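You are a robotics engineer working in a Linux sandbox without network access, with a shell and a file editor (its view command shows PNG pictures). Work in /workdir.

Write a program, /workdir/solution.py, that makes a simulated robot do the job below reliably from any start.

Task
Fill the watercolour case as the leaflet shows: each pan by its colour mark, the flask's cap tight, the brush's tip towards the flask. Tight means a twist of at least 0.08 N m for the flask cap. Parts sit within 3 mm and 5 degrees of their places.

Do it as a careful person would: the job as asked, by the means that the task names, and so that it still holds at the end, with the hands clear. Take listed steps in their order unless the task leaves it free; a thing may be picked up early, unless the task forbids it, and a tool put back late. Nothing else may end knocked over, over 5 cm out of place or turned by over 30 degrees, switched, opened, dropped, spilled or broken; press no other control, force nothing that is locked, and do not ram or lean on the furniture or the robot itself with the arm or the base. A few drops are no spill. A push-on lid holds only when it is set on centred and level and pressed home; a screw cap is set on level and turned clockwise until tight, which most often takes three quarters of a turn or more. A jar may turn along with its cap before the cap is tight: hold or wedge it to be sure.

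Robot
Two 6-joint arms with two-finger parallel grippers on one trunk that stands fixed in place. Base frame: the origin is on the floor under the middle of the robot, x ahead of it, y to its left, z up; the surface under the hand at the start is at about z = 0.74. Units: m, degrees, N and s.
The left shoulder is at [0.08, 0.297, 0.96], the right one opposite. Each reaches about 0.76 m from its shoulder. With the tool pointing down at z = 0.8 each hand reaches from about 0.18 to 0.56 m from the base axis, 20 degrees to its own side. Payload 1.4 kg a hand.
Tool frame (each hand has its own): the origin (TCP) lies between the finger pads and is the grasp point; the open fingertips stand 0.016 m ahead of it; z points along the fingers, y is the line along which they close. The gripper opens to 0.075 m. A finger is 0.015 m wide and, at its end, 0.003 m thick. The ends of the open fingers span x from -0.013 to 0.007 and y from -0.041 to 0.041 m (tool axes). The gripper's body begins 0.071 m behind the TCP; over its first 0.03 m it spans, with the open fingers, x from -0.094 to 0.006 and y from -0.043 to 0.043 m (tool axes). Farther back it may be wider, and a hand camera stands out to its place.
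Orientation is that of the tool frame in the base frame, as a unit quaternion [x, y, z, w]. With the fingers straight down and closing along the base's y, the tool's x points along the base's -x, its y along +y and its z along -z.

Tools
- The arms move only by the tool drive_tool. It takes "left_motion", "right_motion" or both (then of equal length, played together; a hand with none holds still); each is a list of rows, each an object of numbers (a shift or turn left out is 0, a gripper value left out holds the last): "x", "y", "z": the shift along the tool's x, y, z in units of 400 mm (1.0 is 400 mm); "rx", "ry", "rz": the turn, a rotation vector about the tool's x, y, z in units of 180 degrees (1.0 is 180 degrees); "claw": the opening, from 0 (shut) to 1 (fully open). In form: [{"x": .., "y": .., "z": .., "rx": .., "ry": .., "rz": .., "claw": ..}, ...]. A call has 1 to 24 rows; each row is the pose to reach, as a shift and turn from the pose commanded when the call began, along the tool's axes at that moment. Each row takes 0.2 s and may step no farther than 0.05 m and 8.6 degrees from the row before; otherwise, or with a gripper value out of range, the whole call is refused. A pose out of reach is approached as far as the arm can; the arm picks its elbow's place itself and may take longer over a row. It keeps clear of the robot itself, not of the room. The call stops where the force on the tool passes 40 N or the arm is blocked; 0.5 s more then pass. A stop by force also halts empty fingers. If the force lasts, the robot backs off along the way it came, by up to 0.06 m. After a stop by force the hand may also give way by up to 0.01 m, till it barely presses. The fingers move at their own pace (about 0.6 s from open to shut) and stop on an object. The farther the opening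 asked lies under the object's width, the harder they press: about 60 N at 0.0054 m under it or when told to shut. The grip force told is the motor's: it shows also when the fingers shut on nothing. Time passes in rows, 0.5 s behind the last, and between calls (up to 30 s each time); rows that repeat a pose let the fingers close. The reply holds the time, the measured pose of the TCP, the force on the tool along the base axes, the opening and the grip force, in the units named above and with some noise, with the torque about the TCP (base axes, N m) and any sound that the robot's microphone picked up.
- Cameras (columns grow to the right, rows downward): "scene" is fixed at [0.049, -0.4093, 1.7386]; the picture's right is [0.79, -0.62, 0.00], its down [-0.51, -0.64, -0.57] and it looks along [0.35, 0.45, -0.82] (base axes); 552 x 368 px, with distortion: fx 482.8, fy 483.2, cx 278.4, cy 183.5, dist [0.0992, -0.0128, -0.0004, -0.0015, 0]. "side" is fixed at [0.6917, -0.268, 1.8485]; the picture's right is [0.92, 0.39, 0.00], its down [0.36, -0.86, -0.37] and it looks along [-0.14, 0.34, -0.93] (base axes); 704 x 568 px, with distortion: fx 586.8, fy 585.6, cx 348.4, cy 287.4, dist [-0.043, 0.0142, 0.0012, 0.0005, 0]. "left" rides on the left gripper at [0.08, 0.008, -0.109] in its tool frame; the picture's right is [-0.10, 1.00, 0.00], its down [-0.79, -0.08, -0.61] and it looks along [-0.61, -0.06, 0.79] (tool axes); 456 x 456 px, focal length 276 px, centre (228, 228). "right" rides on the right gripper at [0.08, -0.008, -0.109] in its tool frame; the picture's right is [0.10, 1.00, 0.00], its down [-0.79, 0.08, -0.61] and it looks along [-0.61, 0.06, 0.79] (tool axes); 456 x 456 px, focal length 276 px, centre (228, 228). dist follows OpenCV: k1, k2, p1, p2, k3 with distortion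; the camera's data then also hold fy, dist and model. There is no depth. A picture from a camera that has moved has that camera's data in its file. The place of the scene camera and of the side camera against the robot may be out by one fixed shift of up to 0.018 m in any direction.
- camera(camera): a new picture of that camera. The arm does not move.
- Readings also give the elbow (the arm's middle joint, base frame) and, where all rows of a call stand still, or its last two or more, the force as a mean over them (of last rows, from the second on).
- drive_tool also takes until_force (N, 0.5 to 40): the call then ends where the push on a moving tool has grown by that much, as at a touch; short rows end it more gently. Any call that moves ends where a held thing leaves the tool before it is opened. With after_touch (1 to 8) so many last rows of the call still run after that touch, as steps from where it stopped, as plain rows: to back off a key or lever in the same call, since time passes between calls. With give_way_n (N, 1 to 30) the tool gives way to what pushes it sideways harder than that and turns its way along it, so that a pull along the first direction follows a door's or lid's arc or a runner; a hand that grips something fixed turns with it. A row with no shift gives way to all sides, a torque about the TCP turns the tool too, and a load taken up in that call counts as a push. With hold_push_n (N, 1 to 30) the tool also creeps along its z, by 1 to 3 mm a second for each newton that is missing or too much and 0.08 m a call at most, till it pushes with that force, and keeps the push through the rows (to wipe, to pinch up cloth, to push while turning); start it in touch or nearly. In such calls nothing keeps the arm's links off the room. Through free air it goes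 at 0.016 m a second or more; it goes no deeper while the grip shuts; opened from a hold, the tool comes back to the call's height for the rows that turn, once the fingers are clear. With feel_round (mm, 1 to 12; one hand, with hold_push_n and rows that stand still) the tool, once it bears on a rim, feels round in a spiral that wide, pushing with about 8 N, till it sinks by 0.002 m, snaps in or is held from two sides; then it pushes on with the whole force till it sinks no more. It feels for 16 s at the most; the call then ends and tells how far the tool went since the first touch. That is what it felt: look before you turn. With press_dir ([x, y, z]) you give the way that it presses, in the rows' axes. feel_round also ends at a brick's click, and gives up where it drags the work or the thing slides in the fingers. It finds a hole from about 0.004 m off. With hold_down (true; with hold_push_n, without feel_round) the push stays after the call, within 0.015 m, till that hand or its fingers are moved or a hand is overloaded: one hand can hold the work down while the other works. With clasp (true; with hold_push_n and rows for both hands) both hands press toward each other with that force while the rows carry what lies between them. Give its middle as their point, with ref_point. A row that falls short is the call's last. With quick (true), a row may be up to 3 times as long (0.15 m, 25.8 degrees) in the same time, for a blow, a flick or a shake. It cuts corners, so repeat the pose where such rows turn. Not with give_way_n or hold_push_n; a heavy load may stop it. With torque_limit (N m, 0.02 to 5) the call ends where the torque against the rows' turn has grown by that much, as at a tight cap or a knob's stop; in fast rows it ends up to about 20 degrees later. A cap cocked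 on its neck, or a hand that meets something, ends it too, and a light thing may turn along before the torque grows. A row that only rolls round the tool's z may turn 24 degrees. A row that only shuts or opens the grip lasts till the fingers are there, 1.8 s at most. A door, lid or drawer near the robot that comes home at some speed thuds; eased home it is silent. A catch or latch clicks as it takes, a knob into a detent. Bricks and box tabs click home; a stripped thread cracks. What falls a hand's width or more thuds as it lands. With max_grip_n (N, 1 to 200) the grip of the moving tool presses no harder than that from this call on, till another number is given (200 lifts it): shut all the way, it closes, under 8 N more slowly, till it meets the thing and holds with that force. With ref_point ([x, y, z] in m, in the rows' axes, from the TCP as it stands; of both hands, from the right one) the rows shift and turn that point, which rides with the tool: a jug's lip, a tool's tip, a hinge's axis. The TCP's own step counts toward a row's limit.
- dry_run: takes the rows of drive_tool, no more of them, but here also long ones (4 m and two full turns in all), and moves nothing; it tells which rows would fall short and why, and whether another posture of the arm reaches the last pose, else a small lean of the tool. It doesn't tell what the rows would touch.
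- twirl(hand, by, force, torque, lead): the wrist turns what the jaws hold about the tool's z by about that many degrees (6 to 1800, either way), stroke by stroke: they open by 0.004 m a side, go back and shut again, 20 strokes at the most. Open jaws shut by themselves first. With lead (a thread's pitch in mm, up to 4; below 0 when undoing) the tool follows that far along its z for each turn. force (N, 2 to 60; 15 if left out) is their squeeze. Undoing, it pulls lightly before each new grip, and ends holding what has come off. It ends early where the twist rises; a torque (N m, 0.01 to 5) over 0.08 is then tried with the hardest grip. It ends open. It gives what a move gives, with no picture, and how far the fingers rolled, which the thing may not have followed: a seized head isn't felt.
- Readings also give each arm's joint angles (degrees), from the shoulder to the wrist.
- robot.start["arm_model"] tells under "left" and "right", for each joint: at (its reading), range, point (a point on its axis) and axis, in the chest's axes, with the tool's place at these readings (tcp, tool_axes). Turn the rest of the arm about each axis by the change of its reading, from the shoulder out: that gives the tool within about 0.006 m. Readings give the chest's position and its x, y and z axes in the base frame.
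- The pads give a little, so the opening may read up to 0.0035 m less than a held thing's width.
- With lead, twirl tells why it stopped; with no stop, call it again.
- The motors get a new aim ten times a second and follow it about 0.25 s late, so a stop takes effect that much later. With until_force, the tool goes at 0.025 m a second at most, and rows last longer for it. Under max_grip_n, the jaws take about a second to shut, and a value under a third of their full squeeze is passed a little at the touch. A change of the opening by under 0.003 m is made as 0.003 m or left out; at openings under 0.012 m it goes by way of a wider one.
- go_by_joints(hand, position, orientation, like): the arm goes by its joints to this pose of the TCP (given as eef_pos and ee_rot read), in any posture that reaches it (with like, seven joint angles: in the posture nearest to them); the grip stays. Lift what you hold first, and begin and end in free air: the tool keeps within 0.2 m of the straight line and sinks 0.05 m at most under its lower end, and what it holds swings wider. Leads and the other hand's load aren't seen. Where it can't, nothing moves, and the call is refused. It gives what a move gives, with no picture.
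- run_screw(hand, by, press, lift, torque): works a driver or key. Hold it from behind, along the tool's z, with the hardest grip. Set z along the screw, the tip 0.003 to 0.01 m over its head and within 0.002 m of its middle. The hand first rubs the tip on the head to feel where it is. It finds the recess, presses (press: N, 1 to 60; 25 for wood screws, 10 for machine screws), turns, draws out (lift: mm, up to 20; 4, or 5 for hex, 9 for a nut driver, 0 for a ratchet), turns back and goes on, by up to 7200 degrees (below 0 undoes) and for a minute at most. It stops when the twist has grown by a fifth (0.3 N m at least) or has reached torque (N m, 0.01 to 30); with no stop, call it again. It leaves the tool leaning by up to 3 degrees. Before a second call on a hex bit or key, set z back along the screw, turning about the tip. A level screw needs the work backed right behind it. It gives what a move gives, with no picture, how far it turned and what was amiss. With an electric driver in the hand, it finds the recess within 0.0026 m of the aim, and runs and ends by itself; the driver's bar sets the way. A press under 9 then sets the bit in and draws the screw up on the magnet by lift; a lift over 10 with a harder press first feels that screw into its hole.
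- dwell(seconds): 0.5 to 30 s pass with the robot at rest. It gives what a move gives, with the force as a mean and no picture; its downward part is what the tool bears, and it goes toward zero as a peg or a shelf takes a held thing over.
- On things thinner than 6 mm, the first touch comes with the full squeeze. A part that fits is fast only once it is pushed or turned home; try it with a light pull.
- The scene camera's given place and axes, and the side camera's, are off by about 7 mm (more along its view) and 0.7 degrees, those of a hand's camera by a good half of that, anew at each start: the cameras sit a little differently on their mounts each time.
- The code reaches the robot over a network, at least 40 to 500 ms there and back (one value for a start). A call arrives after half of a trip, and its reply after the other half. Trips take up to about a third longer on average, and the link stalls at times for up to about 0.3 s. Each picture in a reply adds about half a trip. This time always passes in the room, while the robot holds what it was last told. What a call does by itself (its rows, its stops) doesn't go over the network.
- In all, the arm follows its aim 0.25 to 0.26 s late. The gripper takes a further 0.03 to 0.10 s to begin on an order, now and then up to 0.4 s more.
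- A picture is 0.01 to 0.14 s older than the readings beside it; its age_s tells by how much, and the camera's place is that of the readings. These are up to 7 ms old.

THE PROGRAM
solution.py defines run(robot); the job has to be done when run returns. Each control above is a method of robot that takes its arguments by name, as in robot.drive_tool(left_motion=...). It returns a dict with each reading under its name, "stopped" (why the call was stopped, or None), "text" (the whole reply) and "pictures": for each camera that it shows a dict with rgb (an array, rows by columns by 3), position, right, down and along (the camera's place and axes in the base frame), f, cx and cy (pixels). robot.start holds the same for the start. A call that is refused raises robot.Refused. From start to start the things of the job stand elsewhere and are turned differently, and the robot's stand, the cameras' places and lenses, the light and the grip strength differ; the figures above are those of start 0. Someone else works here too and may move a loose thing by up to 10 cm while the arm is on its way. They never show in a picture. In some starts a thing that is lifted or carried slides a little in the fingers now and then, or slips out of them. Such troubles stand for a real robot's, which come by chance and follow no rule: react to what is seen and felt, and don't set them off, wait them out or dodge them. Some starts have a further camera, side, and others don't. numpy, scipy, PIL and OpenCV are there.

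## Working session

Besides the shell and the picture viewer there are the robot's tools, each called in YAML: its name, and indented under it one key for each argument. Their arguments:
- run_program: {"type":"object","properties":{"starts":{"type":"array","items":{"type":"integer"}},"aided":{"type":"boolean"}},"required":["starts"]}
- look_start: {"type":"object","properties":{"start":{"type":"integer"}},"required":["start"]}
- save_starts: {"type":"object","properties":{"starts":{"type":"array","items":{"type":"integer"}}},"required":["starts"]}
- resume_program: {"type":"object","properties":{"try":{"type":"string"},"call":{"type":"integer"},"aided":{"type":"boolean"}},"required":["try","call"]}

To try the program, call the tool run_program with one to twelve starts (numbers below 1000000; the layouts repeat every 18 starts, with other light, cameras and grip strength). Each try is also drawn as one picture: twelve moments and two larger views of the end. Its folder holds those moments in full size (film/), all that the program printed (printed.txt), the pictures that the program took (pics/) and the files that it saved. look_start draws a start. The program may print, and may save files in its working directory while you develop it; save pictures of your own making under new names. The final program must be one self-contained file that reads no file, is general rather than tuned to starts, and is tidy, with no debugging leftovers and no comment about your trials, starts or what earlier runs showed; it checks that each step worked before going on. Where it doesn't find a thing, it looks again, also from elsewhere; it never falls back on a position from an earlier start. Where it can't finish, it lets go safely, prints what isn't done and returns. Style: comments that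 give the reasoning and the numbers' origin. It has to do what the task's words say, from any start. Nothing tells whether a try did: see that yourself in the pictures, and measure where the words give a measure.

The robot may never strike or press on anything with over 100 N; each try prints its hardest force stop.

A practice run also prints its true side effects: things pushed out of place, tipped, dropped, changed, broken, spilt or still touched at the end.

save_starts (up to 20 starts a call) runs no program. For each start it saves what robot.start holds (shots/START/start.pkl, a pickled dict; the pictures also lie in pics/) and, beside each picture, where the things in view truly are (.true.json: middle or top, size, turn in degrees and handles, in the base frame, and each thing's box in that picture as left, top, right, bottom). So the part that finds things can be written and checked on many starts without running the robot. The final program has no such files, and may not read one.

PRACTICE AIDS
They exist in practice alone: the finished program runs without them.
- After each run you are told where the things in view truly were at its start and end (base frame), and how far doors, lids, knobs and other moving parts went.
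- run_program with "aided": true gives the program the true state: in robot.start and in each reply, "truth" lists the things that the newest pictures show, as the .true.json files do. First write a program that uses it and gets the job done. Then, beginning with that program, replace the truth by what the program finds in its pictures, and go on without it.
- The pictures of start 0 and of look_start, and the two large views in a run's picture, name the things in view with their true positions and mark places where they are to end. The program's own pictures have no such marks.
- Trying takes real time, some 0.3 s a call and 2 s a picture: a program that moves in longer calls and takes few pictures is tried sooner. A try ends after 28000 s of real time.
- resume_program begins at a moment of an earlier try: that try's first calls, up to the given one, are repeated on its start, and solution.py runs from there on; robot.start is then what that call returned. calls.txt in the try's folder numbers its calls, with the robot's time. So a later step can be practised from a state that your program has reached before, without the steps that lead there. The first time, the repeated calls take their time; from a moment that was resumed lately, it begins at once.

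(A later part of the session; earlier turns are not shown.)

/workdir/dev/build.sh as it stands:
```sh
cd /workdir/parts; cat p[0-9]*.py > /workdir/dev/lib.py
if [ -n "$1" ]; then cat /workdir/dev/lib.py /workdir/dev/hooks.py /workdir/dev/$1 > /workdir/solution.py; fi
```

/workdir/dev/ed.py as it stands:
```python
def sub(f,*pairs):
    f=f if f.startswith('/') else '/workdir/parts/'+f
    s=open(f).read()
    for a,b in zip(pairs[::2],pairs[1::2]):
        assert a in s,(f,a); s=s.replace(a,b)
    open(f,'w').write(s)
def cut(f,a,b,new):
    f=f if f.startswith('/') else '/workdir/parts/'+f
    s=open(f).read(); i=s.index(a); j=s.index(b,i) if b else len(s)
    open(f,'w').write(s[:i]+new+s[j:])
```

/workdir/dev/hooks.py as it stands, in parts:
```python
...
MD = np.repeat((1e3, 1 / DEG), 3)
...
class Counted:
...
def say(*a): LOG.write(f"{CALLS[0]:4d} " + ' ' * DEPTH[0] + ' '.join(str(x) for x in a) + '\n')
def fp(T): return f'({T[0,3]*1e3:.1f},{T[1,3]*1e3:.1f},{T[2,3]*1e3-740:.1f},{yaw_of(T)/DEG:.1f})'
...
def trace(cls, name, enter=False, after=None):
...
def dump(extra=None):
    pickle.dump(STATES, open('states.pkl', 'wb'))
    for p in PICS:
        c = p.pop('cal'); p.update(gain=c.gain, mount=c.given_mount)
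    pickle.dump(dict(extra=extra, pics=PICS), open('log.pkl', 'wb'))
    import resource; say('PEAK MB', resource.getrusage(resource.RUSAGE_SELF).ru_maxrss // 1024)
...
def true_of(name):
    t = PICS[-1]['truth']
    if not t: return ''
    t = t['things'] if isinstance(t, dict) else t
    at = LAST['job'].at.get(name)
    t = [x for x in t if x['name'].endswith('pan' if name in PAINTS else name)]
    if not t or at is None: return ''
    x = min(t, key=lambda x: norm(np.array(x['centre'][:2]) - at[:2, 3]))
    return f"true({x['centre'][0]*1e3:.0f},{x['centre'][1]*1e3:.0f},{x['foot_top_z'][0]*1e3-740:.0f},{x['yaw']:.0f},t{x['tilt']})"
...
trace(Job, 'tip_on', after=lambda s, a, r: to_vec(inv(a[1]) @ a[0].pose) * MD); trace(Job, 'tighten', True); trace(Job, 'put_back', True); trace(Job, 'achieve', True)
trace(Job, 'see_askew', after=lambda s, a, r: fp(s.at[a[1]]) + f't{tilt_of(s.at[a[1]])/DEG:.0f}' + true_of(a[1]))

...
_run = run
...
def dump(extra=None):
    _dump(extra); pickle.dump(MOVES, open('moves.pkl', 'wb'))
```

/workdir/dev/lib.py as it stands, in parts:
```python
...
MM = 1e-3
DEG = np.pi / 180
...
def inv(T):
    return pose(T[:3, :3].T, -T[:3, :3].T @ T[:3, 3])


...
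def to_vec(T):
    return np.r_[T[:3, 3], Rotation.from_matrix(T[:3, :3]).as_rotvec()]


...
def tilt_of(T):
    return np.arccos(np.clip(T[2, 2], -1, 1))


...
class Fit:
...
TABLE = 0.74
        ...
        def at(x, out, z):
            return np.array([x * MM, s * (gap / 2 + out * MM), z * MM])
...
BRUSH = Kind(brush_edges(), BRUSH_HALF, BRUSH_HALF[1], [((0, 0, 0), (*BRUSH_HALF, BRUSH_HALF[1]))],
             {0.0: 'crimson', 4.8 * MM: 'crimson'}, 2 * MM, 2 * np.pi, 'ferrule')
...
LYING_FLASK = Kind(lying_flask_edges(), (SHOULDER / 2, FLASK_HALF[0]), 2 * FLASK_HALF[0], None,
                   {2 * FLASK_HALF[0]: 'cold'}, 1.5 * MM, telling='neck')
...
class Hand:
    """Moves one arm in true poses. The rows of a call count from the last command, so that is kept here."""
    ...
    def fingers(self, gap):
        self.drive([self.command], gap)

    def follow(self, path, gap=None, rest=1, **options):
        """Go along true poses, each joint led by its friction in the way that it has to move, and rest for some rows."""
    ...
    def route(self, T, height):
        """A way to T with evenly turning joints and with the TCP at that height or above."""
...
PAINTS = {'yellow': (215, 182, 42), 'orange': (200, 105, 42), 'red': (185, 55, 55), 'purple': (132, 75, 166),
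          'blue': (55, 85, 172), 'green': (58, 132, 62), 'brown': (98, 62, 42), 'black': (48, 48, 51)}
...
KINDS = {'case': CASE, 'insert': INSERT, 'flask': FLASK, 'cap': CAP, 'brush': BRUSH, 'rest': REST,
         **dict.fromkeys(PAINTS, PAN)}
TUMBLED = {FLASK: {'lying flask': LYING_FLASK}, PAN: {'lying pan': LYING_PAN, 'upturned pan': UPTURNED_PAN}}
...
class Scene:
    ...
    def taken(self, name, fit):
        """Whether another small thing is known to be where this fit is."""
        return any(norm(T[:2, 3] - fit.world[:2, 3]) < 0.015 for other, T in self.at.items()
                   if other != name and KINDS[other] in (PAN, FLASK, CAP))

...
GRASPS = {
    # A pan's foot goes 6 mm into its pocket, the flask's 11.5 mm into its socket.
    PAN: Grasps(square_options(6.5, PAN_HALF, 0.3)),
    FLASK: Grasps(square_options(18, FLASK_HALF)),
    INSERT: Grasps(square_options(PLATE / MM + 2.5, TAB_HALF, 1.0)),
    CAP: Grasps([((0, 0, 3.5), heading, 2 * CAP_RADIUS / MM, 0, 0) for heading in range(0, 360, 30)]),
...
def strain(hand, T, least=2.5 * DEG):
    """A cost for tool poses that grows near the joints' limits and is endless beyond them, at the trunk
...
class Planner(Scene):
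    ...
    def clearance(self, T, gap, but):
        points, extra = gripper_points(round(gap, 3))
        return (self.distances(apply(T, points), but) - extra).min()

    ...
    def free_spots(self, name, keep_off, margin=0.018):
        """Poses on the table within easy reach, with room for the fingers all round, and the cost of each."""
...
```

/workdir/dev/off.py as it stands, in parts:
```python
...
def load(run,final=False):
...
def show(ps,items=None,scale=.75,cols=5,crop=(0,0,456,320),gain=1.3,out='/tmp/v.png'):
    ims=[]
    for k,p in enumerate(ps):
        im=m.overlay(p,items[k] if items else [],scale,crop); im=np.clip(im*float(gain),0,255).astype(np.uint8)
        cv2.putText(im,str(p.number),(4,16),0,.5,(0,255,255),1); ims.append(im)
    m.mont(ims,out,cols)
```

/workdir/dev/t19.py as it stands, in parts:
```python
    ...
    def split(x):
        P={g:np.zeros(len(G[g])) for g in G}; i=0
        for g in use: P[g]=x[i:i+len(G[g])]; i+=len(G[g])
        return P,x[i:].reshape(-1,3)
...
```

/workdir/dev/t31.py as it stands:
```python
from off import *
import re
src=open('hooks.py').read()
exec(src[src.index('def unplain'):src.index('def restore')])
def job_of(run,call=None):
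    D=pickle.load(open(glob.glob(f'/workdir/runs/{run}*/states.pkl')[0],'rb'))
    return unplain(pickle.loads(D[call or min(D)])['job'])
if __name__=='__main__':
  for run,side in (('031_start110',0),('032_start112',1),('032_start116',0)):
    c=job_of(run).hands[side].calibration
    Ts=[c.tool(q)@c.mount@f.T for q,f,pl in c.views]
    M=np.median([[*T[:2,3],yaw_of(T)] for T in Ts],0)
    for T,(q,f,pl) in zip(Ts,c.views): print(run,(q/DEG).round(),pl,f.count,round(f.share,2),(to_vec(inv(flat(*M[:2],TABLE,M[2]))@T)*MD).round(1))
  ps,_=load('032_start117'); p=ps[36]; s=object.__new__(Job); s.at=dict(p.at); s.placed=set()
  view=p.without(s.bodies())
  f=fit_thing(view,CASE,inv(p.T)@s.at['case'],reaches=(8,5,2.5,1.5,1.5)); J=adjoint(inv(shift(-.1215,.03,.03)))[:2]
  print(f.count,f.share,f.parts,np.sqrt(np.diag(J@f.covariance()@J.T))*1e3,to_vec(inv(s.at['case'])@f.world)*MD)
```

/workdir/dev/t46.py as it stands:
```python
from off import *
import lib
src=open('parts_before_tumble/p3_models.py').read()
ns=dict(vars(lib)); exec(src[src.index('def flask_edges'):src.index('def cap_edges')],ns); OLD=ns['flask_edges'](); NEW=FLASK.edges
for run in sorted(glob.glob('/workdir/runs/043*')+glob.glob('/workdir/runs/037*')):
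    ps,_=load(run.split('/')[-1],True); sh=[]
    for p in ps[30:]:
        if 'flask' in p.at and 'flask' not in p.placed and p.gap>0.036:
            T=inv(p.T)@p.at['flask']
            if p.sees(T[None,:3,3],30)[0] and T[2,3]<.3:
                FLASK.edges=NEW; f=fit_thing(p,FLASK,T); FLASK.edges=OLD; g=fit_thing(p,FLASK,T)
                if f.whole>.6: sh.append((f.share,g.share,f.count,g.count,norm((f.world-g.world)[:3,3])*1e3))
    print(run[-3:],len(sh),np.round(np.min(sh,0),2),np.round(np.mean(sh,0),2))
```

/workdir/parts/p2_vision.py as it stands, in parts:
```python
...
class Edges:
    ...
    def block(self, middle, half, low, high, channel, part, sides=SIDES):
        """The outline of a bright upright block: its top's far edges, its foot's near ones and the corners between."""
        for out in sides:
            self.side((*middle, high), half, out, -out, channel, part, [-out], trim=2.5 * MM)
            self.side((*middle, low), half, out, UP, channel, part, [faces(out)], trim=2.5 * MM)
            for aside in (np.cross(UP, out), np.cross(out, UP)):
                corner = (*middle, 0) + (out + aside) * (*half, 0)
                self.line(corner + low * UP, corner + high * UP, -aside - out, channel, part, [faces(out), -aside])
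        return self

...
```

View /tmp/v.png

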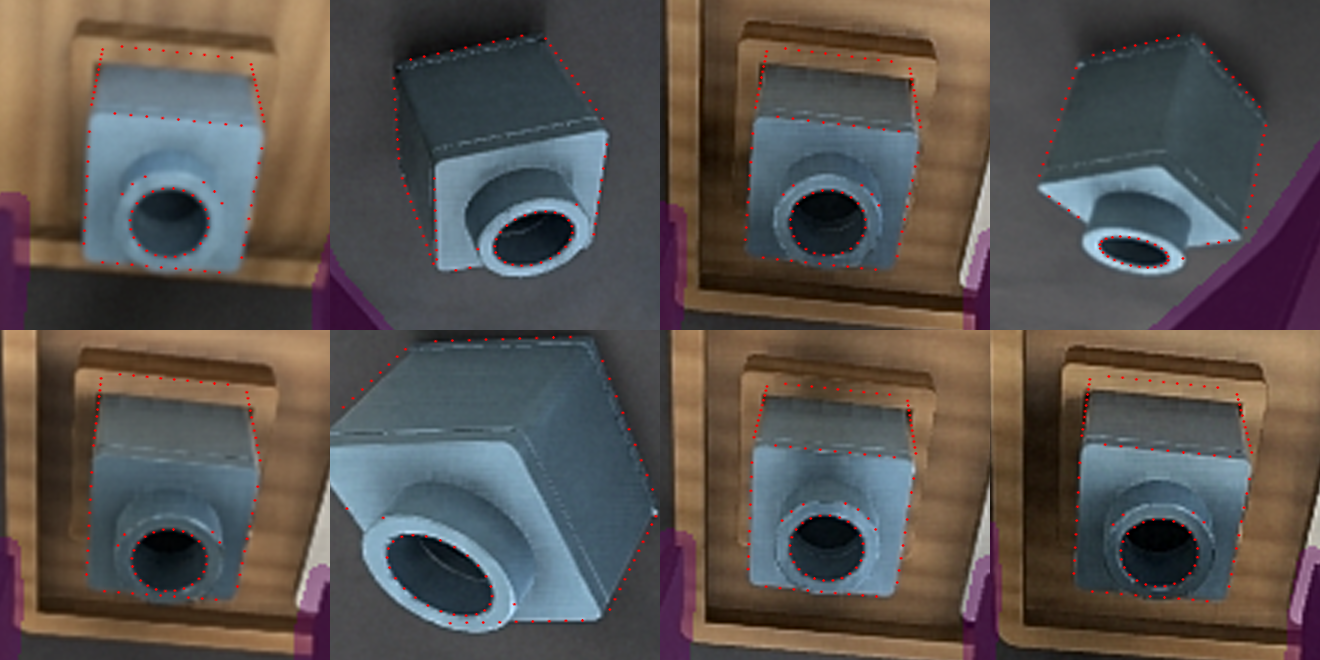

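```bash
cd /workdir/dev; cat > e1.py <<'E'
from ed import *
sub('p2_vision.py',"corner = (*middle, 0) + (out + aside) * (*half, 0)\n","corner = (*middle, 0) + (out + aside) * (*np.subtract(half, 0.25 * MM), 0)          # a little rounded\n")
sub('/workdir/dev/hooks.py',"""trace(Job, 'see_askew', after=lambda s, a, r: fp(s.at[a[1]]) + f't{tilt_of(s.at[a[1]])/DEG:.0f}' + true_of(a[1]))""",
"""def _forms(s, name): return ' '.join(f + fp(s.at[f]) + f't{tilt_of(s.at[f])/DEG:.0f}' + true_of(f) for f in (name, *TUMBLED.get(KINDS[name], ())) if f in s.at)
trace(Job, 'see_askew', after=lambda s, a, r: _forms(s, a[1])); trace(Job, 'stand_up', True)""",
"x['name'].endswith('pan' if name in PAINTS else name)","x['name'].endswith('pan' if name in PAINTS else name.split()[-1])")
E
python3 e1.py; sh build.sh; python3 t47.py | head -4; python3 t46.py | head -4
cat > x13.py <<'E'
import random, os
random.seed(os.getcwd()); DROPPED = set()
_travel = Hand.travel
def _dropping(self, T, height=TABLE + 0.1, gap=None):
    h = self.hold
    if h and h.name in LAST['job'].places and h.name not in DROPPED and sys._getframe(1).f_code.co_name == 'carry':
        DROPPED.add(h.name)
        if random.random() < {'flask': 1, 'cap': 1, 'insert': 0, 'brush': 0.7}.get(h.name, 0.45):
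            path = self.route(T, height); k = random.randint(1, len(path) - 1) if len(path) > 1 else 0
            if k: self.follow(path[:k])
            self.follow(path[k:k + 2], h.width + 0.008, 0)
            say('DROP', h.name, k, len(path), fp(h.pose))
            self.fingers(0)
            return False
    return _travel(self, T, height, gap)
Hand.travel = _dropping
def run(robot):
    try: _run(Counted(robot))
    finally: dump()
E
sh build.sh x13.py; grep -n "DROP\|SEARCHED" /workdir/runs/044*/dev.txt | cut -c15-150
```

```text
shcold 770 good 0.94 off [-0.5  -0.03  0.28] slope [11.68 21.42 32.99]
foot 450 good 0.64 off [-0.64  0.03  0.44] slope [ 0.4   7.81 14.09]
cornerlo 462 good 0.83 off [-0.45  0.04  0.52] slope [ 3.7   9.8  19.08]
cornerhi 381 good 0.94 off [-0.25  0.14  0.58] slope [ 7.72 13.57 23.08]
118 2 [ 0.86  0.77 83.   72.    0.28] [ 0.92  0.83 89.5  77.5   0.51]
119 3 [ 0.85  0.84 56.   55.    0.38] [ 0.93  0.94 66.   63.33  0.45]
120 4 [ 0.78  0.72 67.   59.    0.1 ] [ 0.88  0.82 83.   74.    0.27]
121 2 [ 0.66  0.49 51.   36.    1.06] [ 0.73  0.65 56.5  47.5   2.23]
044_start131/dev.txt:66:   0    DROP yellow 5 13 (413.2,-121.3,60.4,-89.0)
044_start131/dev.txt:83:   0     SEARCHED yellow False 22 
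044_start131/dev.txt:96:   0  SEARCHED yellow False 19 
044_start131/dev.txt:129:   0    DROP red 6 11 (427.7,29.1,51.8,-69.2)
044_start131/dev.txt:136:   0     SEARCHED red True 1 (434.5,96.4,0.0,-49.9)
044_start131/dev.txt:170:   0    DROP purple 3 14 (434.1,-337.2,52.9,47.3)
044_start131/dev.txt:177:   0     SEARCHED purple True 1 (411.9,-395.7,0.0,37.1)
044_start131/dev.txt:211:   0    DROP blue 2 8 (426.2,105.2,47.9,-71.9)
044_start131/dev.txt:218:   0     SEARCHED blue True 1 (461.7,162.1,0.0,-60.6)
044_start131/dev.txt:252:   0    DROP green 9 12 (356.6,-1.5,48.2,-89.0)
044_start131/dev.txt:259:   0     SEARCHED green True 1 (407.6,-35.5,27.4,-79.6)
044_start131/dev.txt:293:   0    DROP brown 7 21 (424.7,-167.0,49.6,-5.7)
044_start131/dev.txt:306:   0     SEARCHED brown True 20 (396.7,4.8,-4.7,-179.3)
044_start131/dev.txt:350:   0    DROP flask 9 13 (422.4,-144.6,52.9,2.4)
044_start131/dev.txt:367:   0     SEARCHED flask False 22 
044_start131/dev.txt:380:   0  SEARCHED flask False 19 
044_start131/dev.txt:392:   0    DROP brush 2 14 (594.9,-148.9,46.8,-82.1)
044_start131/dev.txt:399:   0     SEARCHED brush True 1 (638.8,-200.7,5.0,-82.0)
044_start131/dev.txt:438:   0  SEARCHED yellow False 19 
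044_start131/dev.txt:460:   0  SEARCHED flask False 19 
044_start131/dev.txt:498:   0  SEARCHED yellow False 19 
044_start131/dev.txt:520:   0  SEARCHED flask False 19 
044_start132/dev.txt:49:   0   DROP insert 7 13 (551.4,349.0,27.7,162.3)
044_start132/dev.txt:56:   0    SEARCHED insert True 1 (565.4,348.1,0.0,150.7)
044_start132/dev.txt:97:   0    DROP yellow 6 22 (366.3,-82.3,57.2,87.6)
044_start132/dev.txt:104:   0     SEARCHED yellow True 1 (334.0,-84.3,0.0,70.3)
044_start132/dev.txt:159:   0    DROP red 3 17 (490.7,370.8,48.1,-103.6)
044_start132/dev.txt:166:   0     SEARCHED red True 1 (474.7,442.6,0.0,-90.5)
044_start132/dev.txt:200:   0    DROP purple 5 17 (461.1,-135.3,62.1,99.0)
044_start132/dev.txt:207:   0     SEARCHED purple True 1 (495.6,-175.9,0.0,78.7)
044_start132/dev.txt:283:   0    DROP brown 6 12 (382.1,-34.6,57.5,0.8)
044_start132/dev.txt:290:   0     SEARCHED brown True 1 (374.0,-91.6,0.0,-1.4)
044_start132/dev.txt:345:   0    DROP flask 10 16 (326.5,-9.7,54.4,64.1)
044_start132/dev.txt:352:   0     SEARCHED flask True 1 (428.1,49.8,9.1,93.5)
044_start132/dev.txt:375:   0    DROP brush 1 26 (620.2,-223.7,70.8,-78.6)
044_start132/dev.txt:382:   0     SEARCHED brush True 1 (627.5,-240.5,20.7,-75.1)
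044_start133/dev.txt:29:   0   DROP insert 13 16 (488.0,479.2,28.9,30.1)
044_start133/dev.txt:36:   0    SEARCHED insert True 1 (506.2,471.4,0.0,36.6)
044_start133/dev.txt:89:   0    DROP orange 1 10 (432.2,154.5,51.6,37.4)
044_start133/dev.txt:96:   0     SEARCHED orange True 1 (405.3,178.8,0.0,45.1)
044_start133/dev.txt:151:   0    DROP purple 1 10 (427.2,-212.3,51.4,-9.2)
044_start133/dev.txt:158:   0     SEARCHED purple True 1 (419.1,-246.7,0.0,-9.4)
044_start133/dev.txt:192:   0    DROP blue 7 8 (484.7,20.1,36.1,-11.5)
044_start133/dev.txt:199:   0     SEARCHED blue True 1 (488.5,20.9,12.2,-12.1)
044_start133/dev.txt:211:   0    SEARCHED blue True 1 (487.4,20.9,13.0,-11.4)
044_start133/dev.txt:246:   0    DROP green 12 13 (450.4,28.2,35.0,-11.2)
044_start133/dev.txt:253:   0     SEARCHED green True 1 (450.6,28.0,12.2,-10.8)
044_start133/dev.txt:287:   0    DROP brown 11 12 (415.7,37.1,36.3,-11.1)
044_start133/dev.txt:294:   0     SEARCHED brown True 1 (415.7,35.6,11.8,-10.3)
044_start133/dev.txt:328:   0    DROP black 10 14 (389.2,64.7,48.4,179.4)
044_start133/dev.txt:335:   0     SEARCHED black True 1 (447.3,-1.5,1.2,-107.7)
044_start133/dev.txt:379:   0    DROP cap 8 10 (306.7,20.7,75.4,48.8)
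044_start133/dev.txt:386:   0     SEARCHED cap True 1 (379.0,57.4,28.5,48.9)
044_start133/dev.txt:398:   0    SEARCHED cap True 1 (436.5,9.2,15.1,48.8)
044_start133/dev.txt:420:   0    DROP brush 8 23 (567.4,-94.9,43.6,-133.4)
044_start133/dev.txt:427:   0     SEARCHED brush True 1 (586.8,-128.2,10.9,-125.5)
044_start134/dev.txt:22:   0   SEARCHED insert True 1 (674.4,168.3,-1.4,179.8)
044_start134/dev.txt:32:   0    DROP red 3 22 (291.1,66.9,31.8,14.4)
044_start134/dev.txt:39:   0     SEARCHED red True 1 (297.0,80.9,0.0,1.5)
044_start134/dev.txt:48:   0   DROP insert 4 16 (582.4,129.1,31.8,-168.8)
044_start134/dev.txt:55:   0    SEARCHED insert True 1 (613.4,145.2,0.0,-173.0)
044_start134/dev.txt:71:   0    DROP orange 2 21 (324.3,61.3,30.1,-77.7)
044_start134/dev.txt:78:   0     SEARCHED orange True 1 (336.4,70.7,0.0,-61.1)
044_start134/dev.txt:194:   0    DROP purple 4 16 (505.7,-449.1,60.5,73.6)
044_start134/dev.txt:201:   0     SEARCHED purple True 1 (479.5,-513.2,0.0,68.8)
044_start134/dev.txt:235:   0    DROP blue 13 14 (459.8,-66.0,36.9,-86.4)
044_start134/dev.txt:242:   0     SEARCHED blue True 1 (460.5,-64.6,11.9,-86.2)
044_start134/dev.txt:276:   0    DROP green 2 13 (334.8,-315.9,58.0,46.6)
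044_start134/dev.txt:283:   0     SEARCHED green True 1 (294.3,-346.8,0.0,18.5)
044_start134/dev.txt:317:   0    DROP brown 1 15 (345.7,-407.6,48.6,-48.9)
044_start134/dev.txt:324:   0     SEARCHED brown True 1 (328.2,-426.3,0.0,-45.1)
044_start134/dev.txt:391:   0    DROP flask 7 9 (506.0,-235.9,38.8,3.3)
044_start134/dev.txt:408:   0     SEARCHED flask False 22 
044_start134/dev.txt:417:   0  SEARCHED flask True 17 (520.4,-180.3,11.0,-88.2)
044_start134/dev.txt:427:   0    SEARCHED flask True 2 (460.7,-89.9,8.0,-88.6)
044_start134/dev.txt:437:   0    SEARCHED flask True 3 (460.2,-97.5,18.0,-86.0)
044_start134/dev.txt:449:   0    SEARCHED flask True 20 (500.4,-182.5,13.4,-87.3)
044_start134/dev.txt:457:   0    SEARCHED flask True 2 (509.3,-230.7,8.0,-88.9)
044_start134/dev.txt:482:   0    SEARCHED flask True 1 (497.8,-364.5,-5.3,-0.7)
044_start134/dev.txt:499:   0    SEARCHED flask False 22 
044_start134/dev.txt:507:   0  SEARCHED flask True 17 (500.7,-183.1,11.4,-87.2)
044_start134/dev.txt:517:   0    SEARCHED flask True 2 (516.3,-159.5,16.6,-88.2)
044_start134/dev.txt:525:   0    SEARCHED flask True 2 (528.2,-160.8,3.8,-86.4)
044_start134/dev.txt:547:   0    DROP brush 6 12 (486.5,-192.8,65.4,-87.6)
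044_start134/dev.txt:554:   0     SEARCHED brush True 1 (543.1,-252.4,26.8,-92.9)
044_start136/dev.txt:30:   0    DROP insert 5 16 (517.4,66.9,35.1,-85.7)
044_start136/dev.txt:37:   0     SEARCHED insert True 1 (541.7,103.1,0.0,-93.9)
044_start136/dev.txt:97:   0    DROP orange 1 10 (449.5,104.0,48.7,-76.5)
044_start136/dev.txt:104:   0     SEARCHED orange True 1 (456.4,121.7,0.0,-81.0)
044_start136/dev.txt:159:   0    DROP purple 2 10 (414.5,-238.3,53.6,78.0)
044_start136/dev.txt:166:   0     SEARCHED purple True 1 (379.9,-285.4,0.0,57.6)
044_start136/dev.txt:200:   0    DROP blue 5 12 (372.6,32.6,48.6,-12.2)
044_start136/dev.txt:217:   0     SEARCHED blue False 22 
044_start136/dev.txt:230:   0  SEARCHED blue False 19 
044_start136/dev.txt:263:   0    DROP brown 20 21 (381.9,-82.5,33.6,-49.4)
044_start136/dev.txt:270:   0     SEARCHED brown True 1 (382.8,-82.7,12.9,-49.3)
044_start136/dev.txt:346:   0    DROP cap 22 25 (476.6,-144.2,79.6,-133.8)
044_start136/dev.txt:353:   0     SEARCHED cap True 1 (474.2,-170.8,20.4,-135.8)
044_start136/dev.txt:483:   0  SEARCHED blue False 19 
044_start136/dev.txt:517:   0  SEARCHED blue False 19 
```

run_program:
  starts: [131,132,134,136]
  aided: true

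```text
start 131: the program ran to its end; ended at 1353 s after 689 calls; force stops 0; side effects: none; picture: runs/045_start131/film.png
truly, at the start (base frame, m): watercolour case middle [0.49, -0.08, 0.752], turned -90.0 degrees; pan insert middle [0.588, 0.141, 0.751], turned 169.0 degrees; paint pan middle [0.346, -0.254, 0.747], turned -88.0 degrees; paint pan middle [0.323, 0.123, 0.747], turned -91.0 degrees; paint pan middle [0.407, 0.224, 0.747], turned 170.0 degrees; paint pan middle [0.395, -0.422, 0.747], turned 31.0 degrees; paint pan middle [0.461, 0.165, 0.747], turned 120.0 degrees; paint pan middle [0.541, -0.244, 0.747], turned -90.0 degrees; paint pan middle [0.476, -0.263, 0.747], turned -66.0 degrees; paint pan middle [0.335, 0.264, 0.747], turned -139.0 degrees; water flask middle [0.599, -0.305, 0.764], turned -74.0 degrees; wash brush middle [0.671, -0.235, 0.757], turned -79.0 degrees; flask cap middle [0.511, -0.353, 0.747], turned -21.0 degrees
truly, at the end (base frame, m): watercolour case middle [0.368, -0.052, 0.752], turned -90.0 degrees; pan insert middle [0.385, -0.022, 0.763], turned -90.0 degrees; paint pan middle [0.404, -0.143, 0.768], turned -106.0 degrees; paint pan middle [0.41, -0.004, 0.759], turned -90.0 degrees; paint pan middle [0.411, -0.04, 0.759], turned 90.0 degrees; paint pan middle [0.41, -0.076, 0.759], turned 90.0 degrees; paint pan middle [0.36, 0.032, 0.759], turned 90.0 degrees; paint pan middle [0.36, -0.004, 0.759], turned -90.0 degrees; paint pan middle [0.361, -0.04, 0.759], turned 90.0 degrees; paint pan middle [0.36, -0.076, 0.759], turned -90.0 degrees; water flask middle [0.52, -0.309, 0.756], turned 3.0 degrees; wash brush middle [0.309, -0.034, 0.764], turned -89.0 degrees; flask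 cap middle [0.511, -0.353, 0.747], turned -21.0 degrees
Not done: yellow, flask, cap

start 132: the program ran to its end; ended at 1318 s after 664 calls; force stops 0; side effects: none; picture: runs/045_start132/film.png
truly, at the start (base frame, m): watercolour case middle [0.642, 0.05, 0.752], turned 161.0 degrees; pan insert middle [0.637, 0.351, 0.751], turned 110.0 degrees; paint pan middle [0.346, -0.111, 0.747], turned 44.0 degrees; paint pan middle [0.352, 0.223, 0.747], turned -86.0 degrees; paint pan middle [0.461, 0.476, 0.747], turned 97.0 degrees; paint pan middle [0.521, -0.241, 0.747], turned -132.0 degrees; paint pan middle [0.443, 0.164, 0.747], turned -164.0 degrees; paint pan middle [0.433, 0.037, 0.747], turned -1.0 degrees; paint pan middle [0.325, -0.192, 0.747], turned -2.0 degrees; paint pan middle [0.342, 0.298, 0.747], turned -121.0 degrees; water flask middle [0.489, -0.109, 0.764], turned 150.0 degrees; wash brush middle [0.633, -0.238, 0.757], turned -73.0 degrees; flask cap middle [0.421, -0.176, 0.747], turned -55.0 degrees; brush rest middle [0.631, -0.23, 0.748], turned -73.0 degrees
truly, at the end (base frame, m): watercolour case middle [0.36, 0.041, 0.752], turned -178.0 degrees; pan insert middle [0.391, 0.024, 0.763], turned -177.0 degrees; paint pan middle [0.445, 0.001, 0.759], turned -177.0 degrees; paint pan middle [0.41, 0.0, 0.759], turned 3.0 degrees; paint pan middle [0.373, -0.002, 0.759], turned 3.0 degrees; paint pan middle [0.338, -0.003, 0.759], turned 3.0 degrees; paint pan middle [0.443, 0.052, 0.759], turned -178.0 degrees; paint pan middle [0.407, 0.05, 0.759], turned 2.0 degrees; paint pan middle [0.372, 0.048, 0.759], turned 2.0 degrees; paint pan middle [0.335, 0.046, 0.759], turned -177.0 degrees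; water flask middle [0.273, 0.007, 0.776], turned 1.0 degrees; wash brush middle [0.372, 0.099, 0.764], turned -177.0 degrees; flask cap middle [0.273, 0.007, 0.797], turned 0.0 degrees
The case is filled.

start 134: the program ran to its end; ended at 3174 s after 1465 calls; force stops 0; side effects: none; picture: runs/045_start134/film.png
truly, at the start (base frame, m): watercolour case middle [0.471, -0.151, 0.752], turned -86.0 degrees; pan insert middle [0.691, 0.159, 0.751], turned -179.0 degrees; paint pan middle [0.462, -0.419, 0.747], turned -94.0 degrees; paint pan middle [0.289, 0.002, 0.747], turned 130.0 degrees; paint pan middle [0.3, 0.088, 0.747], turned 168.0 degrees; paint pan middle [0.446, -0.574, 0.747], turned 64.0 degrees; paint pan middle [0.388, 0.036, 0.747], turned -1.0 degrees; paint pan middle [0.281, -0.341, 0.747], turned -146.0 degrees; paint pan middle [0.328, -0.428, 0.747], turned 134.0 degrees; paint pan middle [0.502, 0.111, 0.747], turned 136.0 degrees; water flask middle [0.517, -0.325, 0.764], turned -145.0 degrees; wash brush middle [0.59, -0.364, 0.757], turned -90.0 degrees; flask cap middle [0.44, -0.477, 0.747], turned -30.0 degrees; brush rest middle [0.59, -0.356, 0.748], turned -90.0 degrees
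truly, at the end (base frame, m): watercolour case middle [0.472, -0.151, 0.752], turned -86.0 degrees; pan insert middle [0.488, -0.119, 0.763], turned -86.0 degrees; paint pan middle [0.509, -0.064, 0.759], turned -86.0 degrees; paint pan middle [0.512, -0.1, 0.759], turned 94.0 degrees; paint pan middle [0.514, -0.136, 0.759], turned 94.0 degrees; paint pan middle [0.517, -0.171, 0.759], turned 94.0 degrees; paint pan middle [0.459, -0.067, 0.759], turned -86.0 degrees; paint pan middle [0.462, -0.103, 0.759], turned -86.0 degrees; paint pan middle [0.464, -0.138, 0.759], turned 94.0 degrees; paint pan middle [0.467, -0.175, 0.759], turned -86.0 degrees; water flask middle [0.509, -0.236, 0.776], turned -86.0 degrees; wash brush middle [0.429, -0.152, 0.757], turned -85.0 degrees; flask cap middle [0.491, -0.359, 0.747], turned 127.0 degrees
Not done: cap, brush

start 136: the program ran to its end; ended at 1060 s after 581 calls; force stops 0; side effects: none; picture: runs/045_start136/film.png
truly, at the start (base frame, m): watercolour case middle [0.533, -0.101, 0.752], turned -19.0 degrees; pan insert middle [0.599, 0.159, 0.751], turned -108.0 degrees; paint pan middle [0.344, -0.226, 0.747], turned -67.0 degrees; paint pan middle [0.459, 0.122, 0.747], turned -81.0 degrees; paint pan middle [0.323, 0.244, 0.747], turned -74.0 degrees; paint pan middle [0.382, -0.287, 0.747], turned 57.0 degrees; paint pan middle [0.404, 0.092, 0.747], turned -146.0 degrees; paint pan middle [0.441, -0.281, 0.747], turned 32.0 degrees; paint pan middle [0.417, -0.349, 0.747], turned -140.0 degrees; paint pan middle [0.245, 0.094, 0.747], turned 97.0 degrees; water flask middle [0.519, -0.294, 0.764], turned -100.0 degrees; wash brush middle [0.595, -0.346, 0.757],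 turned -113.0 degrees; flask cap middle [0.492, -0.398, 0.747], turned -79.0 degrees; brush rest middle [0.598, -0.339, 0.748], turned -113.0 degrees
truly, at the end (base frame, m): watercolour case middle [0.398, -0.086, 0.752], turned -51.0 degrees; pan insert middle [0.393, -0.052, 0.763], turned -50.0 degrees; paint pan middle [0.378, 0.006, 0.759], turned -51.0 degrees; paint pan middle [0.401, -0.022, 0.759], turned 129.0 degrees; paint pan middle [0.424, -0.05, 0.759], turned -51.0 degrees; paint pan middle [0.446, -0.077, 0.759], turned -51.0 degrees; paint pan middle [0.339, -0.026, 0.759], turned 130.0 degrees; paint pan middle [0.362, -0.053, 0.759], turned 130.0 degrees; paint pan middle [0.385, -0.081, 0.759], turned 130.0 degrees; paint pan middle [0.409, -0.109, 0.759], turned 129.0 degrees; water flask middle [0.477, -0.135, 0.776], turned 129.0 degrees; wash brush middle [0.341, -0.108, 0.764], turned -51.0 degrees; flask cap middle [0.477, -0.135, 0.797], turned 111.0 degrees
The case is filled.
```

```bash
cd /workdir; grep -E "DROP|see_askew.*True|stand_up|< search|achieve|Trace|Error" runs/045_start131/dev.txt | grep -v CHECK | sed -E 's/ +/ /g' | cut -c1-150
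```

```text
 110 > achieve insert
 145 < achieve = True 
 145 > achieve yellow
 158 DROP yellow 6 13 (422.9,-90.9,60.1,-89.4)
 162 see_askew p55 yellow 120.0m 3141.6m = True lying pan(399.9,-133.9,29.6,169.3)t9true(404,-139,12,-101,t90)
 162 > stand_up lying pan
 164 see_askew p56 lying pan 15.0m 261.8m = True lying pan(400.2,-138.8,26.6,161.0)t10true(404,-139,12,-101,t90)
 166 see_askew p57 lying pan 15.0m 261.8m = True lying pan(396.3,-140.9,28.5,171.5)t8true(404,-139,12,-101,t90)
 168 see_askew p58 lying pan 15.0m 261.8m = True lying pan(398.6,-145.5,26.2,163.2)t8true(404,-139,12,-101,t90)
 174 see_askew p59 lying pan 15.0m 261.8m = True lying pan(398.7,-145.7,23.7,146.7)t20true(402,-145,12,-105,t90)
 176 see_askew p60 lying pan 15.0m 261.8m = True lying pan(398.1,-149.6,22.3,166.8)t5true(402,-145,12,-105,t90)
 178 see_askew p61 lying pan 15.0m 261.8m = True lying pan(404.0,-141.7,20.5,163.9)t3true(402,-145,12,-105,t90)
 185 < stand_up = False 
 185 < search = False 
 223 see_askew p79 yellow 120.0m 3141.6m = True lying pan(408.5,-146.5,12.5,163.8)t1true(404,-143,12,-106,t90)
 223 > stand_up lying pan
 223 < stand_up = False 
 223 < search = False 
 223 < achieve = False 
 223 > achieve orange
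 235 DROP orange 1 11 (343.1,109.0,51.1,89.7)
 239 see_askew p82 orange 120.0m 3141.6m = True orange(325.1,125.0,0.0,89.4)t0true(324,124,0,-91,t0) lying pan(408.5,-146.5,12.5,163.8)t1true(404,-143
 239 < search = True 
 260 < achieve = True 
 260 > achieve red
 281 < achieve = True 
 281 > achieve purple
 293 DROP purple 2 13 (422.6,-360.8,51.4,43.2)
 297 see_askew p94 purple 120.0m 3141.6m = True purple(393.1,-420.7,0.0,31.3)t0true(394,-421,0,32,t0) lying pan(408.5,-146.5,12.5,163.8)t1true(404,-14
 297 < search = True 
 316 see_askew p98 purple 120.0m 3141.6m = True purple(413.2,-72.8,9.8,89.9)t4true(411,-76,12,91,t0) lying pan(408.5,-146.5,12.5,163.8)t1true(404,-143
 316 < search = True 
 318 < achieve = False 
 318 > achieve blue
 339 < achieve = True 
 339 > achieve green
 350 DROP green 11 12 (362.2,-1.8,37.1,90.5)
 354 see_askew p106 green 120.0m 3141.6m = True green(359.6,-1.2,16.1,90.2)t3true(357,-3,18,-89,t0) lying pan(408.5,-146.5,12.5,163.8)t1true(404,-143,
 354 < search = True 
 358 see_askew p108 green 15.0m 261.8m = True green(356.8,-1.1,19.5,91.2)t0true(357,-3,18,-89,t0) lying pan(408.5,-146.5,12.5,163.8)t1true(404,-143,12
 381 < achieve = True 
 381 > achieve brown
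 411 < achieve = True 
 411 > achieve black
 434 < achieve = True 
 434 > achieve flask
 444 DROP flask 12 13 (531.8,-280.8,22.6,89.7)
 448 see_askew p125 flask 120.0m 3141.6m = True lying flask(521.2,-303.8,0.0,-87.0)t0true(520,-309,0,3,t90)
 448 > stand_up lying flask
 448 < stand_up = False 
 448 < search = False 
 488 > stand_up lying flask
 488 < stand_up = False 
 488 < search = False 
 488 < achieve = False 
 488 > achieve brush
 505 < achieve = True 
 509 > achieve yellow
 546 see_askew p167 yellow 120.0m 3141.6m = True lying pan(410.3,-146.9,9.2,164.6)t2true(404,-143,12,-106,t90)
 546 > stand_up lying pan
 546 < stand_up = False 
 546 < search = False 
 546 < achieve = False 
 546 > achieve purple
 548 see_askew p168 purple 15.0m 261.8m = True purple(412.9,-74.7,10.7,89.9)t4true(411,-76,12,90,t0) lying pan(410.3,-146.9,9.2,164.6)t2true(404,-143,
 560 < achieve = True 
 560 > achieve flask
 601 > stand_up lying flask
 601 < stand_up = False 
 601 < search = False 
 601 < achieve = False 
 605 > achieve yellow
 642 see_askew p209 yellow 120.0m 3141.6m = True lying pan(410.3,-147.9,9.4,163.3)t3true(404,-143,12,-106,t90)
 642 > stand_up lying pan
 642 < stand_up = False 
 642 < search = False 
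 642 < achieve = False 
 642 > achieve flask
 683 > stand_up lying flask
 683 < stand_up = False 
 683 < search = False 
 683 < achieve = False 
```

```bash
cd /workdir; for s in 134 136 132; do echo == $s; grep -E "DROP|see_askew.*120.0m.*True|stand_up|achieve.*False|Trace|Error" runs/045_start$s/dev.txt | grep -v CHECK | sed -E 's/ +/ /g; s/see_askew //; s/ 120.0m 3141.6m = True//' | cut -c1-110 | head -48; done
```

```text
== 134
 94 DROP red 6 22 (284.2,45.9,32.4,34.4)
 98 p36 red red(289.6,63.1,0.0,22.3)t0true(288,61,0,-157,t0)
 161 DROP yellow 14 15 (510.0,-61.5,36.7,93.6)
 165 p51 yellow yellow(512.0,-62.5,11.8,93.4)t1true(509,-64,12,-86,t0)
 236 DROP purple 9 16 (551.8,-261.8,63.6,84.1)
 240 p68 purple purple(560.8,-314.3,0.0,97.8)t21true(552,-313,0,94,t0)
 256 p76 purple purple(554.0,-315.6,2.2,93.1)t6true(552,-313,0,94,t0)
 344 DROP green 5 13 (405.5,-251.5,59.4,64.3)
 348 p96 green green(363.3,-299.1,0.0,52.1)t0true(363,-298,0,-128,t0)
 394 DROP black 15 23 (390.9,68.8,31.2,-170.2)
 398 p108 black black(388.9,95.4,0.0,-156.5)t0true(388,92,0,24,t0)
 424 DROP flask 8 9 (508.8,-236.5,41.1,3.5)
 428 p115 flask lying flask(515.3,-234.6,18.5,3.9)t28true(511,-236,11,-176,t64)
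 428 > stand_up lying flask
 439 < stand_up = True 
 441 p118 flask flask(453.3,-359.5,0.0,0.7)t0true(453,-360,0,-179,t0)
 475 DROP cap 18 24 (489.7,-296.1,77.9,147.9)
 479 p126 cap cap(478.0,-348.8,8.6,148.0)t1true(480,-349,0,-107,t180)
 485 p129 cap cap(478.4,-350.7,7.1,147.9)t0true(480,-349,0,-107,t180)
 489 p131 cap cap(478.3,-350.8,6.6,147.0)t1true(480,-349,0,-107,t180)
 493 p133 cap cap(486.1,-351.7,9.8,151.5)t37true(480,-349,0,-107,t180)
 497 p135 cap cap(477.8,-351.3,7.3,150.9)t1true(480,-349,0,-107,t180)
 501 p137 cap cap(485.0,-351.1,12.5,160.3)t36true(480,-349,0,-107,t180)
 505 p139 cap cap(478.2,-351.4,6.6,160.2)t1true(480,-349,0,-107,t180)
 511 p142 cap cap(486.0,-350.9,9.5,163.1)t36true(480,-349,0,-107,t180)
 515 p144 cap cap(478.1,-350.9,6.7,161.5)t2true(480,-349,0,-107,t180)
 519 p146 cap cap(485.8,-351.5,9.6,164.1)t37true(480,-349,0,-107,t180)
 523 p148 cap cap(478.8,-350.9,6.6,163.4)t1true(480,-349,0,-107,t180)
 527 p150 cap cap(477.4,-351.0,7.6,163.0)t2true(480,-349,0,-107,t180)
 531 p152 cap cap(478.0,-351.1,6.8,162.8)t1true(480,-349,0,-107,t180)
 537 p155 cap cap(485.7,-351.4,9.5,165.4)t36true(480,-349,0,-107,t180)
 541 p157 cap cap(478.1,-351.3,6.6,165.4)t1true(480,-349,0,-107,t180)
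 545 p159 cap cap(473.8,-350.4,18.3,156.3)t3true(480,-349,0,-107,t180)
 549 p161 cap cap(485.9,-351.3,9.8,159.7)t38true(480,-349,0,-107,t180)
 553 p163 cap cap(478.3,-351.3,6.8,159.2)t1true(480,-349,0,-107,t180)
 557 p165 cap cap(477.4,-351.1,7.5,157.9)t1true(480,-349,0,-107,t180)
 563 p168 cap cap(478.3,-351.3,6.0,158.0)t1true(480,-349,0,-107,t180)
 567 p170 cap cap(478.6,-350.7,6.3,156.0)t1true(480,-349,0,-107,t180)
 571 p172 cap cap(479.3,-350.8,0.0,154.7)t0true(480,-349,0,-107,t180)
 575 p174 cap cap(478.0,-350.7,6.5,154.7)t1true(480,-349,0,-107,t180)
 579 p176 cap cap(478.0,-351.4,6.6,154.7)t0true(480,-349,0,-107,t180)
 583 p178 cap cap(478.5,-350.9,6.6,154.7)t1true(480,-349,0,-107,t180)
 589 p181 cap cap(477.1,-351.0,8.6,152.6)t2true(480,-349,0,-107,t180)
 593 p183 cap cap(478.4,-351.1,6.7,152.1)t1true(480,-349,0,-107,t180)
 597 p185 cap cap(478.5,-351.2,6.5,152.0)t1true(480,-349,0,-107,t180)
 601 p187 cap cap(478.3,-351.1,6.3,152.0)t0true(480,-349,0,-107,t180)
 605 p189 cap cap(478.1,-350.7,6.2,152.0)t0true(480,-349,0,-107,t180)
 609 p191 cap cap(485.9,-351.2,9.1,156.1)t37true(480,-349,0,-107,t180)
== 136
 174 DROP orange 9 10 (395.2,-19.7,38.1,-50.2)
 180 p56 orange lying pan(416.0,-16.6,21.2,-49.7)t7true(420,-19,18,-38,t90)
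 180 > stand_up lying pan
 195 < stand_up = True 
 199 p59 orange orange(467.6,77.7,0.0,-0.3)t0true(469,76,0,-1,t0)
 254 DROP purple 4 11 (433.6,-191.6,54.3,93.3)
 258 p71 purple purple(407.4,-252.6,0.0,130.2)t0true(409,-255,0,129,t0)
 339 DROP brown 3 21 (407.3,-302.6,47.7,25.8)
 343 p87 brown brown(413.2,-333.6,0.0,36.2)t0true(411,-333,0,-144,t0)
 377 DROP black 6 13 (363.1,-21.3,48.8,-62.7)
 381 p95 black black(330.3,56.3,0.0,-63.5)t0true(333,56,0,116,t0)
 413 DROP flask 9 24 (476.4,-232.3,47.3,-65.3)
 417 p103 flask flask(482.3,-250.6,0.0,-54.2)t0true(483,-250,0,-144,t0)
 450 DROP cap 12 24 (472.4,-261.8,79.3,-53.2)
 454 p111 cap cap(480.2,-292.6,23.0,-52.3)t27true(487,-290,0,-131,t0)
 548 DROP brush 2 14 (564.0,-272.8,84.3,-100.2)
 552 p122 brush brush(587.3,-343.4,21.0,-107.3)t1true(587,-345,7,-107,t54)
== 132
 101 DROP green 2 10 (484.2,120.2,37.2,-0.6)
 105 p39 green green(451.3,69.5,0.0,-3.9)t0true(449,69,0,-4,t0)
 242 DROP orange 8 12 (411.9,28.8,52.9,-167.5)
 246 p73 orange lying pan(400.4,50.2,21.6,-108.6)t14true(403,48,12,-178,t84)
 246 > stand_up lying pan
 259 < stand_up = True 
 262 p76 orange orange(371.0,-137.5,0.0,92.2)t0true(371,-137,0,92,t0)
 296 DROP red 2 17 (484.9,404.5,48.1,-96.8)
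 300 p84 red red(459.9,477.6,0.0,-82.7)t0true(459,475,0,97,t0)
 327 DROP purple 16 17 (337.5,-5.7,35.3,-177.7)
 331 p92 purple purple(343.8,-11.8,16.6,166.1)t1true(342,-10,18,-14,t0)
 430 DROP black 4 11 (366.5,178.1,51.5,30.2)
 434 p112 black black(360.2,242.7,0.0,44.5)t0true(360,241,0,-136,t0)
 466 DROP flask 13 16 (273.8,8.1,49.0,92.0)
 472 p120 flask lying flask(318.4,-1.1,19.2,1.8)t25true(315,-1,12,-88,t61)
 472 > stand_up lying flask
 484 < stand_up = True 
 486 p123 flask flask(326.1,-158.7,0.0,92.3)t0true(327,-157,0,2,t0)
 520 DROP cap 13 15 (273.2,4.0,75.6,122.5)
 526 p131 cap cap(296.3,-16.9,28.4,122.4)t10true(300,-23,10,47,t29)
 633 DROP brush 8 24 (540.6,-93.9,49.1,-115.6)
 637 p141 brush brush(565.8,-124.7,5.0,-108.5)t0true(563,-122,-1,-108,t12)
```

```bash
cd /workdir/dev; cat > t48.py <<'E'
from t31 import *
job=job_of('045_start131',488); form='lying flask'
print({k:(v[:3,3]*1e3).round() for k,v in job.at.items() if k not in job.placed})
g=GRASPS[LYING_FLASK]
for h in job.hands:
    T=job.at[form]@g.taken
    print(h.side,[(int(l),round(float(s),1),round(job.clearance(t,0.039,form)*1e3)) for l,s,t in zip(g.lean,strain(h,T),T) if np.isfinite(s)])
print(len(job.free_spots(form,[],0.03)[0]))
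E
python3 t48.py
```

```text
{'case': array([369., -50., 739.]), 'cap': array([ 512., -354.,  740.]), 'brush': array([ 670., -229.,  758.]), 'rest': array([ 670., -229.,  758.]), 'lying pan': array([ 409., -146.,  753.]), 'purple': array([413., -73., 750.]), 'lying flask': array([ 521., -304.,  740.])}
left []
right [(-45, 2.0, 0), (-40, 0.9, 2), (-35, 0.4, 5), (-30, 0.1, 7), (-25, 0.0, 10), (-20, 0.0, 12), (-15, 0.0, 14), (-10, 0.0, 15), (-5, 0.0, 15), (0, 0.0, 15), (5, 0.0, 15), (10, 0.0, 15), (15, 0.0, 15), (20, 0.0, 15), (25, 0.0, 15), (30, 0.1, 15), (35, 0.2, 15), (40, 0.4, 15), (45, 0.7, 10), (-45, 0.1, 8), (-40, 0.0, 13), (-35, 0.0, 15), (-30, 0.0, 15), (-25, 0.0, 15), (-20, 0.0, 15), (-15, 0.0, 15), (-10, 0.0, 15), (-5, 0.0, 15), (0, 0.0, 15), (5, 0.0, 15), (10, 0.0, 15), (15, 0.1, 15), (20, 0.2, 15), (25, 0.4, 15), (30, 0.6, 15), (35, 1.0, 15), (40, 1.5, 15), (45, 2.2, 10)]
1542
```

```bash
cd /workdir; grep -n "achieve" runs/045_start134/dev.txt | grep -v CHECK | tail -12; grep -E "brush" runs/045_start134/dev.txt | grep -vE "CHECK|survey|settle" | sed -E 's/ +/ /g; s/see_askew //' | cut -c1-140 | head -40
```

```text
429: 461 > achieve cap
625: 611 < achieve = False 
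627: 611 > achieve brush
654: 626 < achieve = False 
676: 628 > achieve cap
1018:1199 < achieve = False 
1020:1199 > achieve brush
1028:1199 < achieve = False 
1050:1201 > achieve cap
1291:1462 < achieve = False 
1293:1462 > achieve brush
1301:1462 < achieve = False 
 611 > achieve brush
 611 > install brush
 611 > pick brush 
 613 see p193 brush 20.0m 209.4m = True (593.0,-365.0,16.8,-90.2)true(590,-364,12,-90,t0)
 616 close_on <brush right w10 lean10 c1.0 gap8.5> = True 
 617 see_held <brush right w10 lean10 c1.0 gap8.5> p194 = True [-0.2 0.4 -0.1 -0. 1.1 0.1]
 618 < pick = <brush right w10 lean10 c1.0 gap8.5> 
 618 > put_in <brush right w10 lean10 c1.0 gap8.5>
 620 DROP brush 10 13 (411.8,-136.2,61.5,-86.2)
 621 carry <brush right w10 lean10 c1.0 gap0.0> (413.6,-136.7,48.0,-86.4) = False 
 621 > put_back <brush right w10 lean10 c1.0 gap0.0>
 622 > search brush
 624 p195 brush 120.0m 3141.6m = True brush(428.4,-152.9,17.0,-86.3)t1true(428,-152,11,-86,t107)
 626 > set_aside brush
 626 > pick brush 
1199 > achieve brush
1199 > set_aside brush
1199 > pick brush 
1462 > achieve brush
1462 > set_aside brush
1462 > pick brush 
```

```bash
cd /workdir/dev; cat > t48.py <<'E'
from t31 import *
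ps,_=load('045_start134'); show([ps[195],ps[126],ps[129]],scale=1,cols=3)
job=job_of('045_start134',626); form='brush'
print(to_vec(inv(job.at['case'])@job.at['brush'])*MD)
g=GRASPS[BRUSH]
for h in job.hands:
    T=job.at[form]@g.taken
    r=[(round(job.clearance(t,0.017,form)*1e3,1),k) for k,(s,t) in enumerate(zip(strain(h,T),T)) if np.isfinite(s)]
    print(h.side,len(r),[(c,(g.taken[k][:3,3]*1e3).round(),g.cost[k].round(1)) for c,k in sorted(r)[::-1][:4]])
E
python3 t48.py
```

```text
[ -1.18 -44.81  16.97   0.    -0.73   0.35]
left 162 [(np.float64(-0.5), array([-1., -4., 11.]), np.float64(4.6)), (np.float64(-0.5), array([ 1., -4., 12.]), np.float64(3.1)), (np.float64(-0.6), array([ 2., -4., 12.]), np.float64(2.1)), (np.float64(-0.7), array([-11.,  -4.,  11.]), np.float64(4.6))]
right 704 [(np.float64(0.1), array([51., -4., 12.]), np.float64(6.1)), (np.float64(0.1), array([49., -4., 12.]), np.float64(5.5)), (np.float64(0.1), array([49., -4., 12.]), np.float64(5.5)), (np.float64(0.0), array([54., -4., 11.]), np.float64(8.6))]
```

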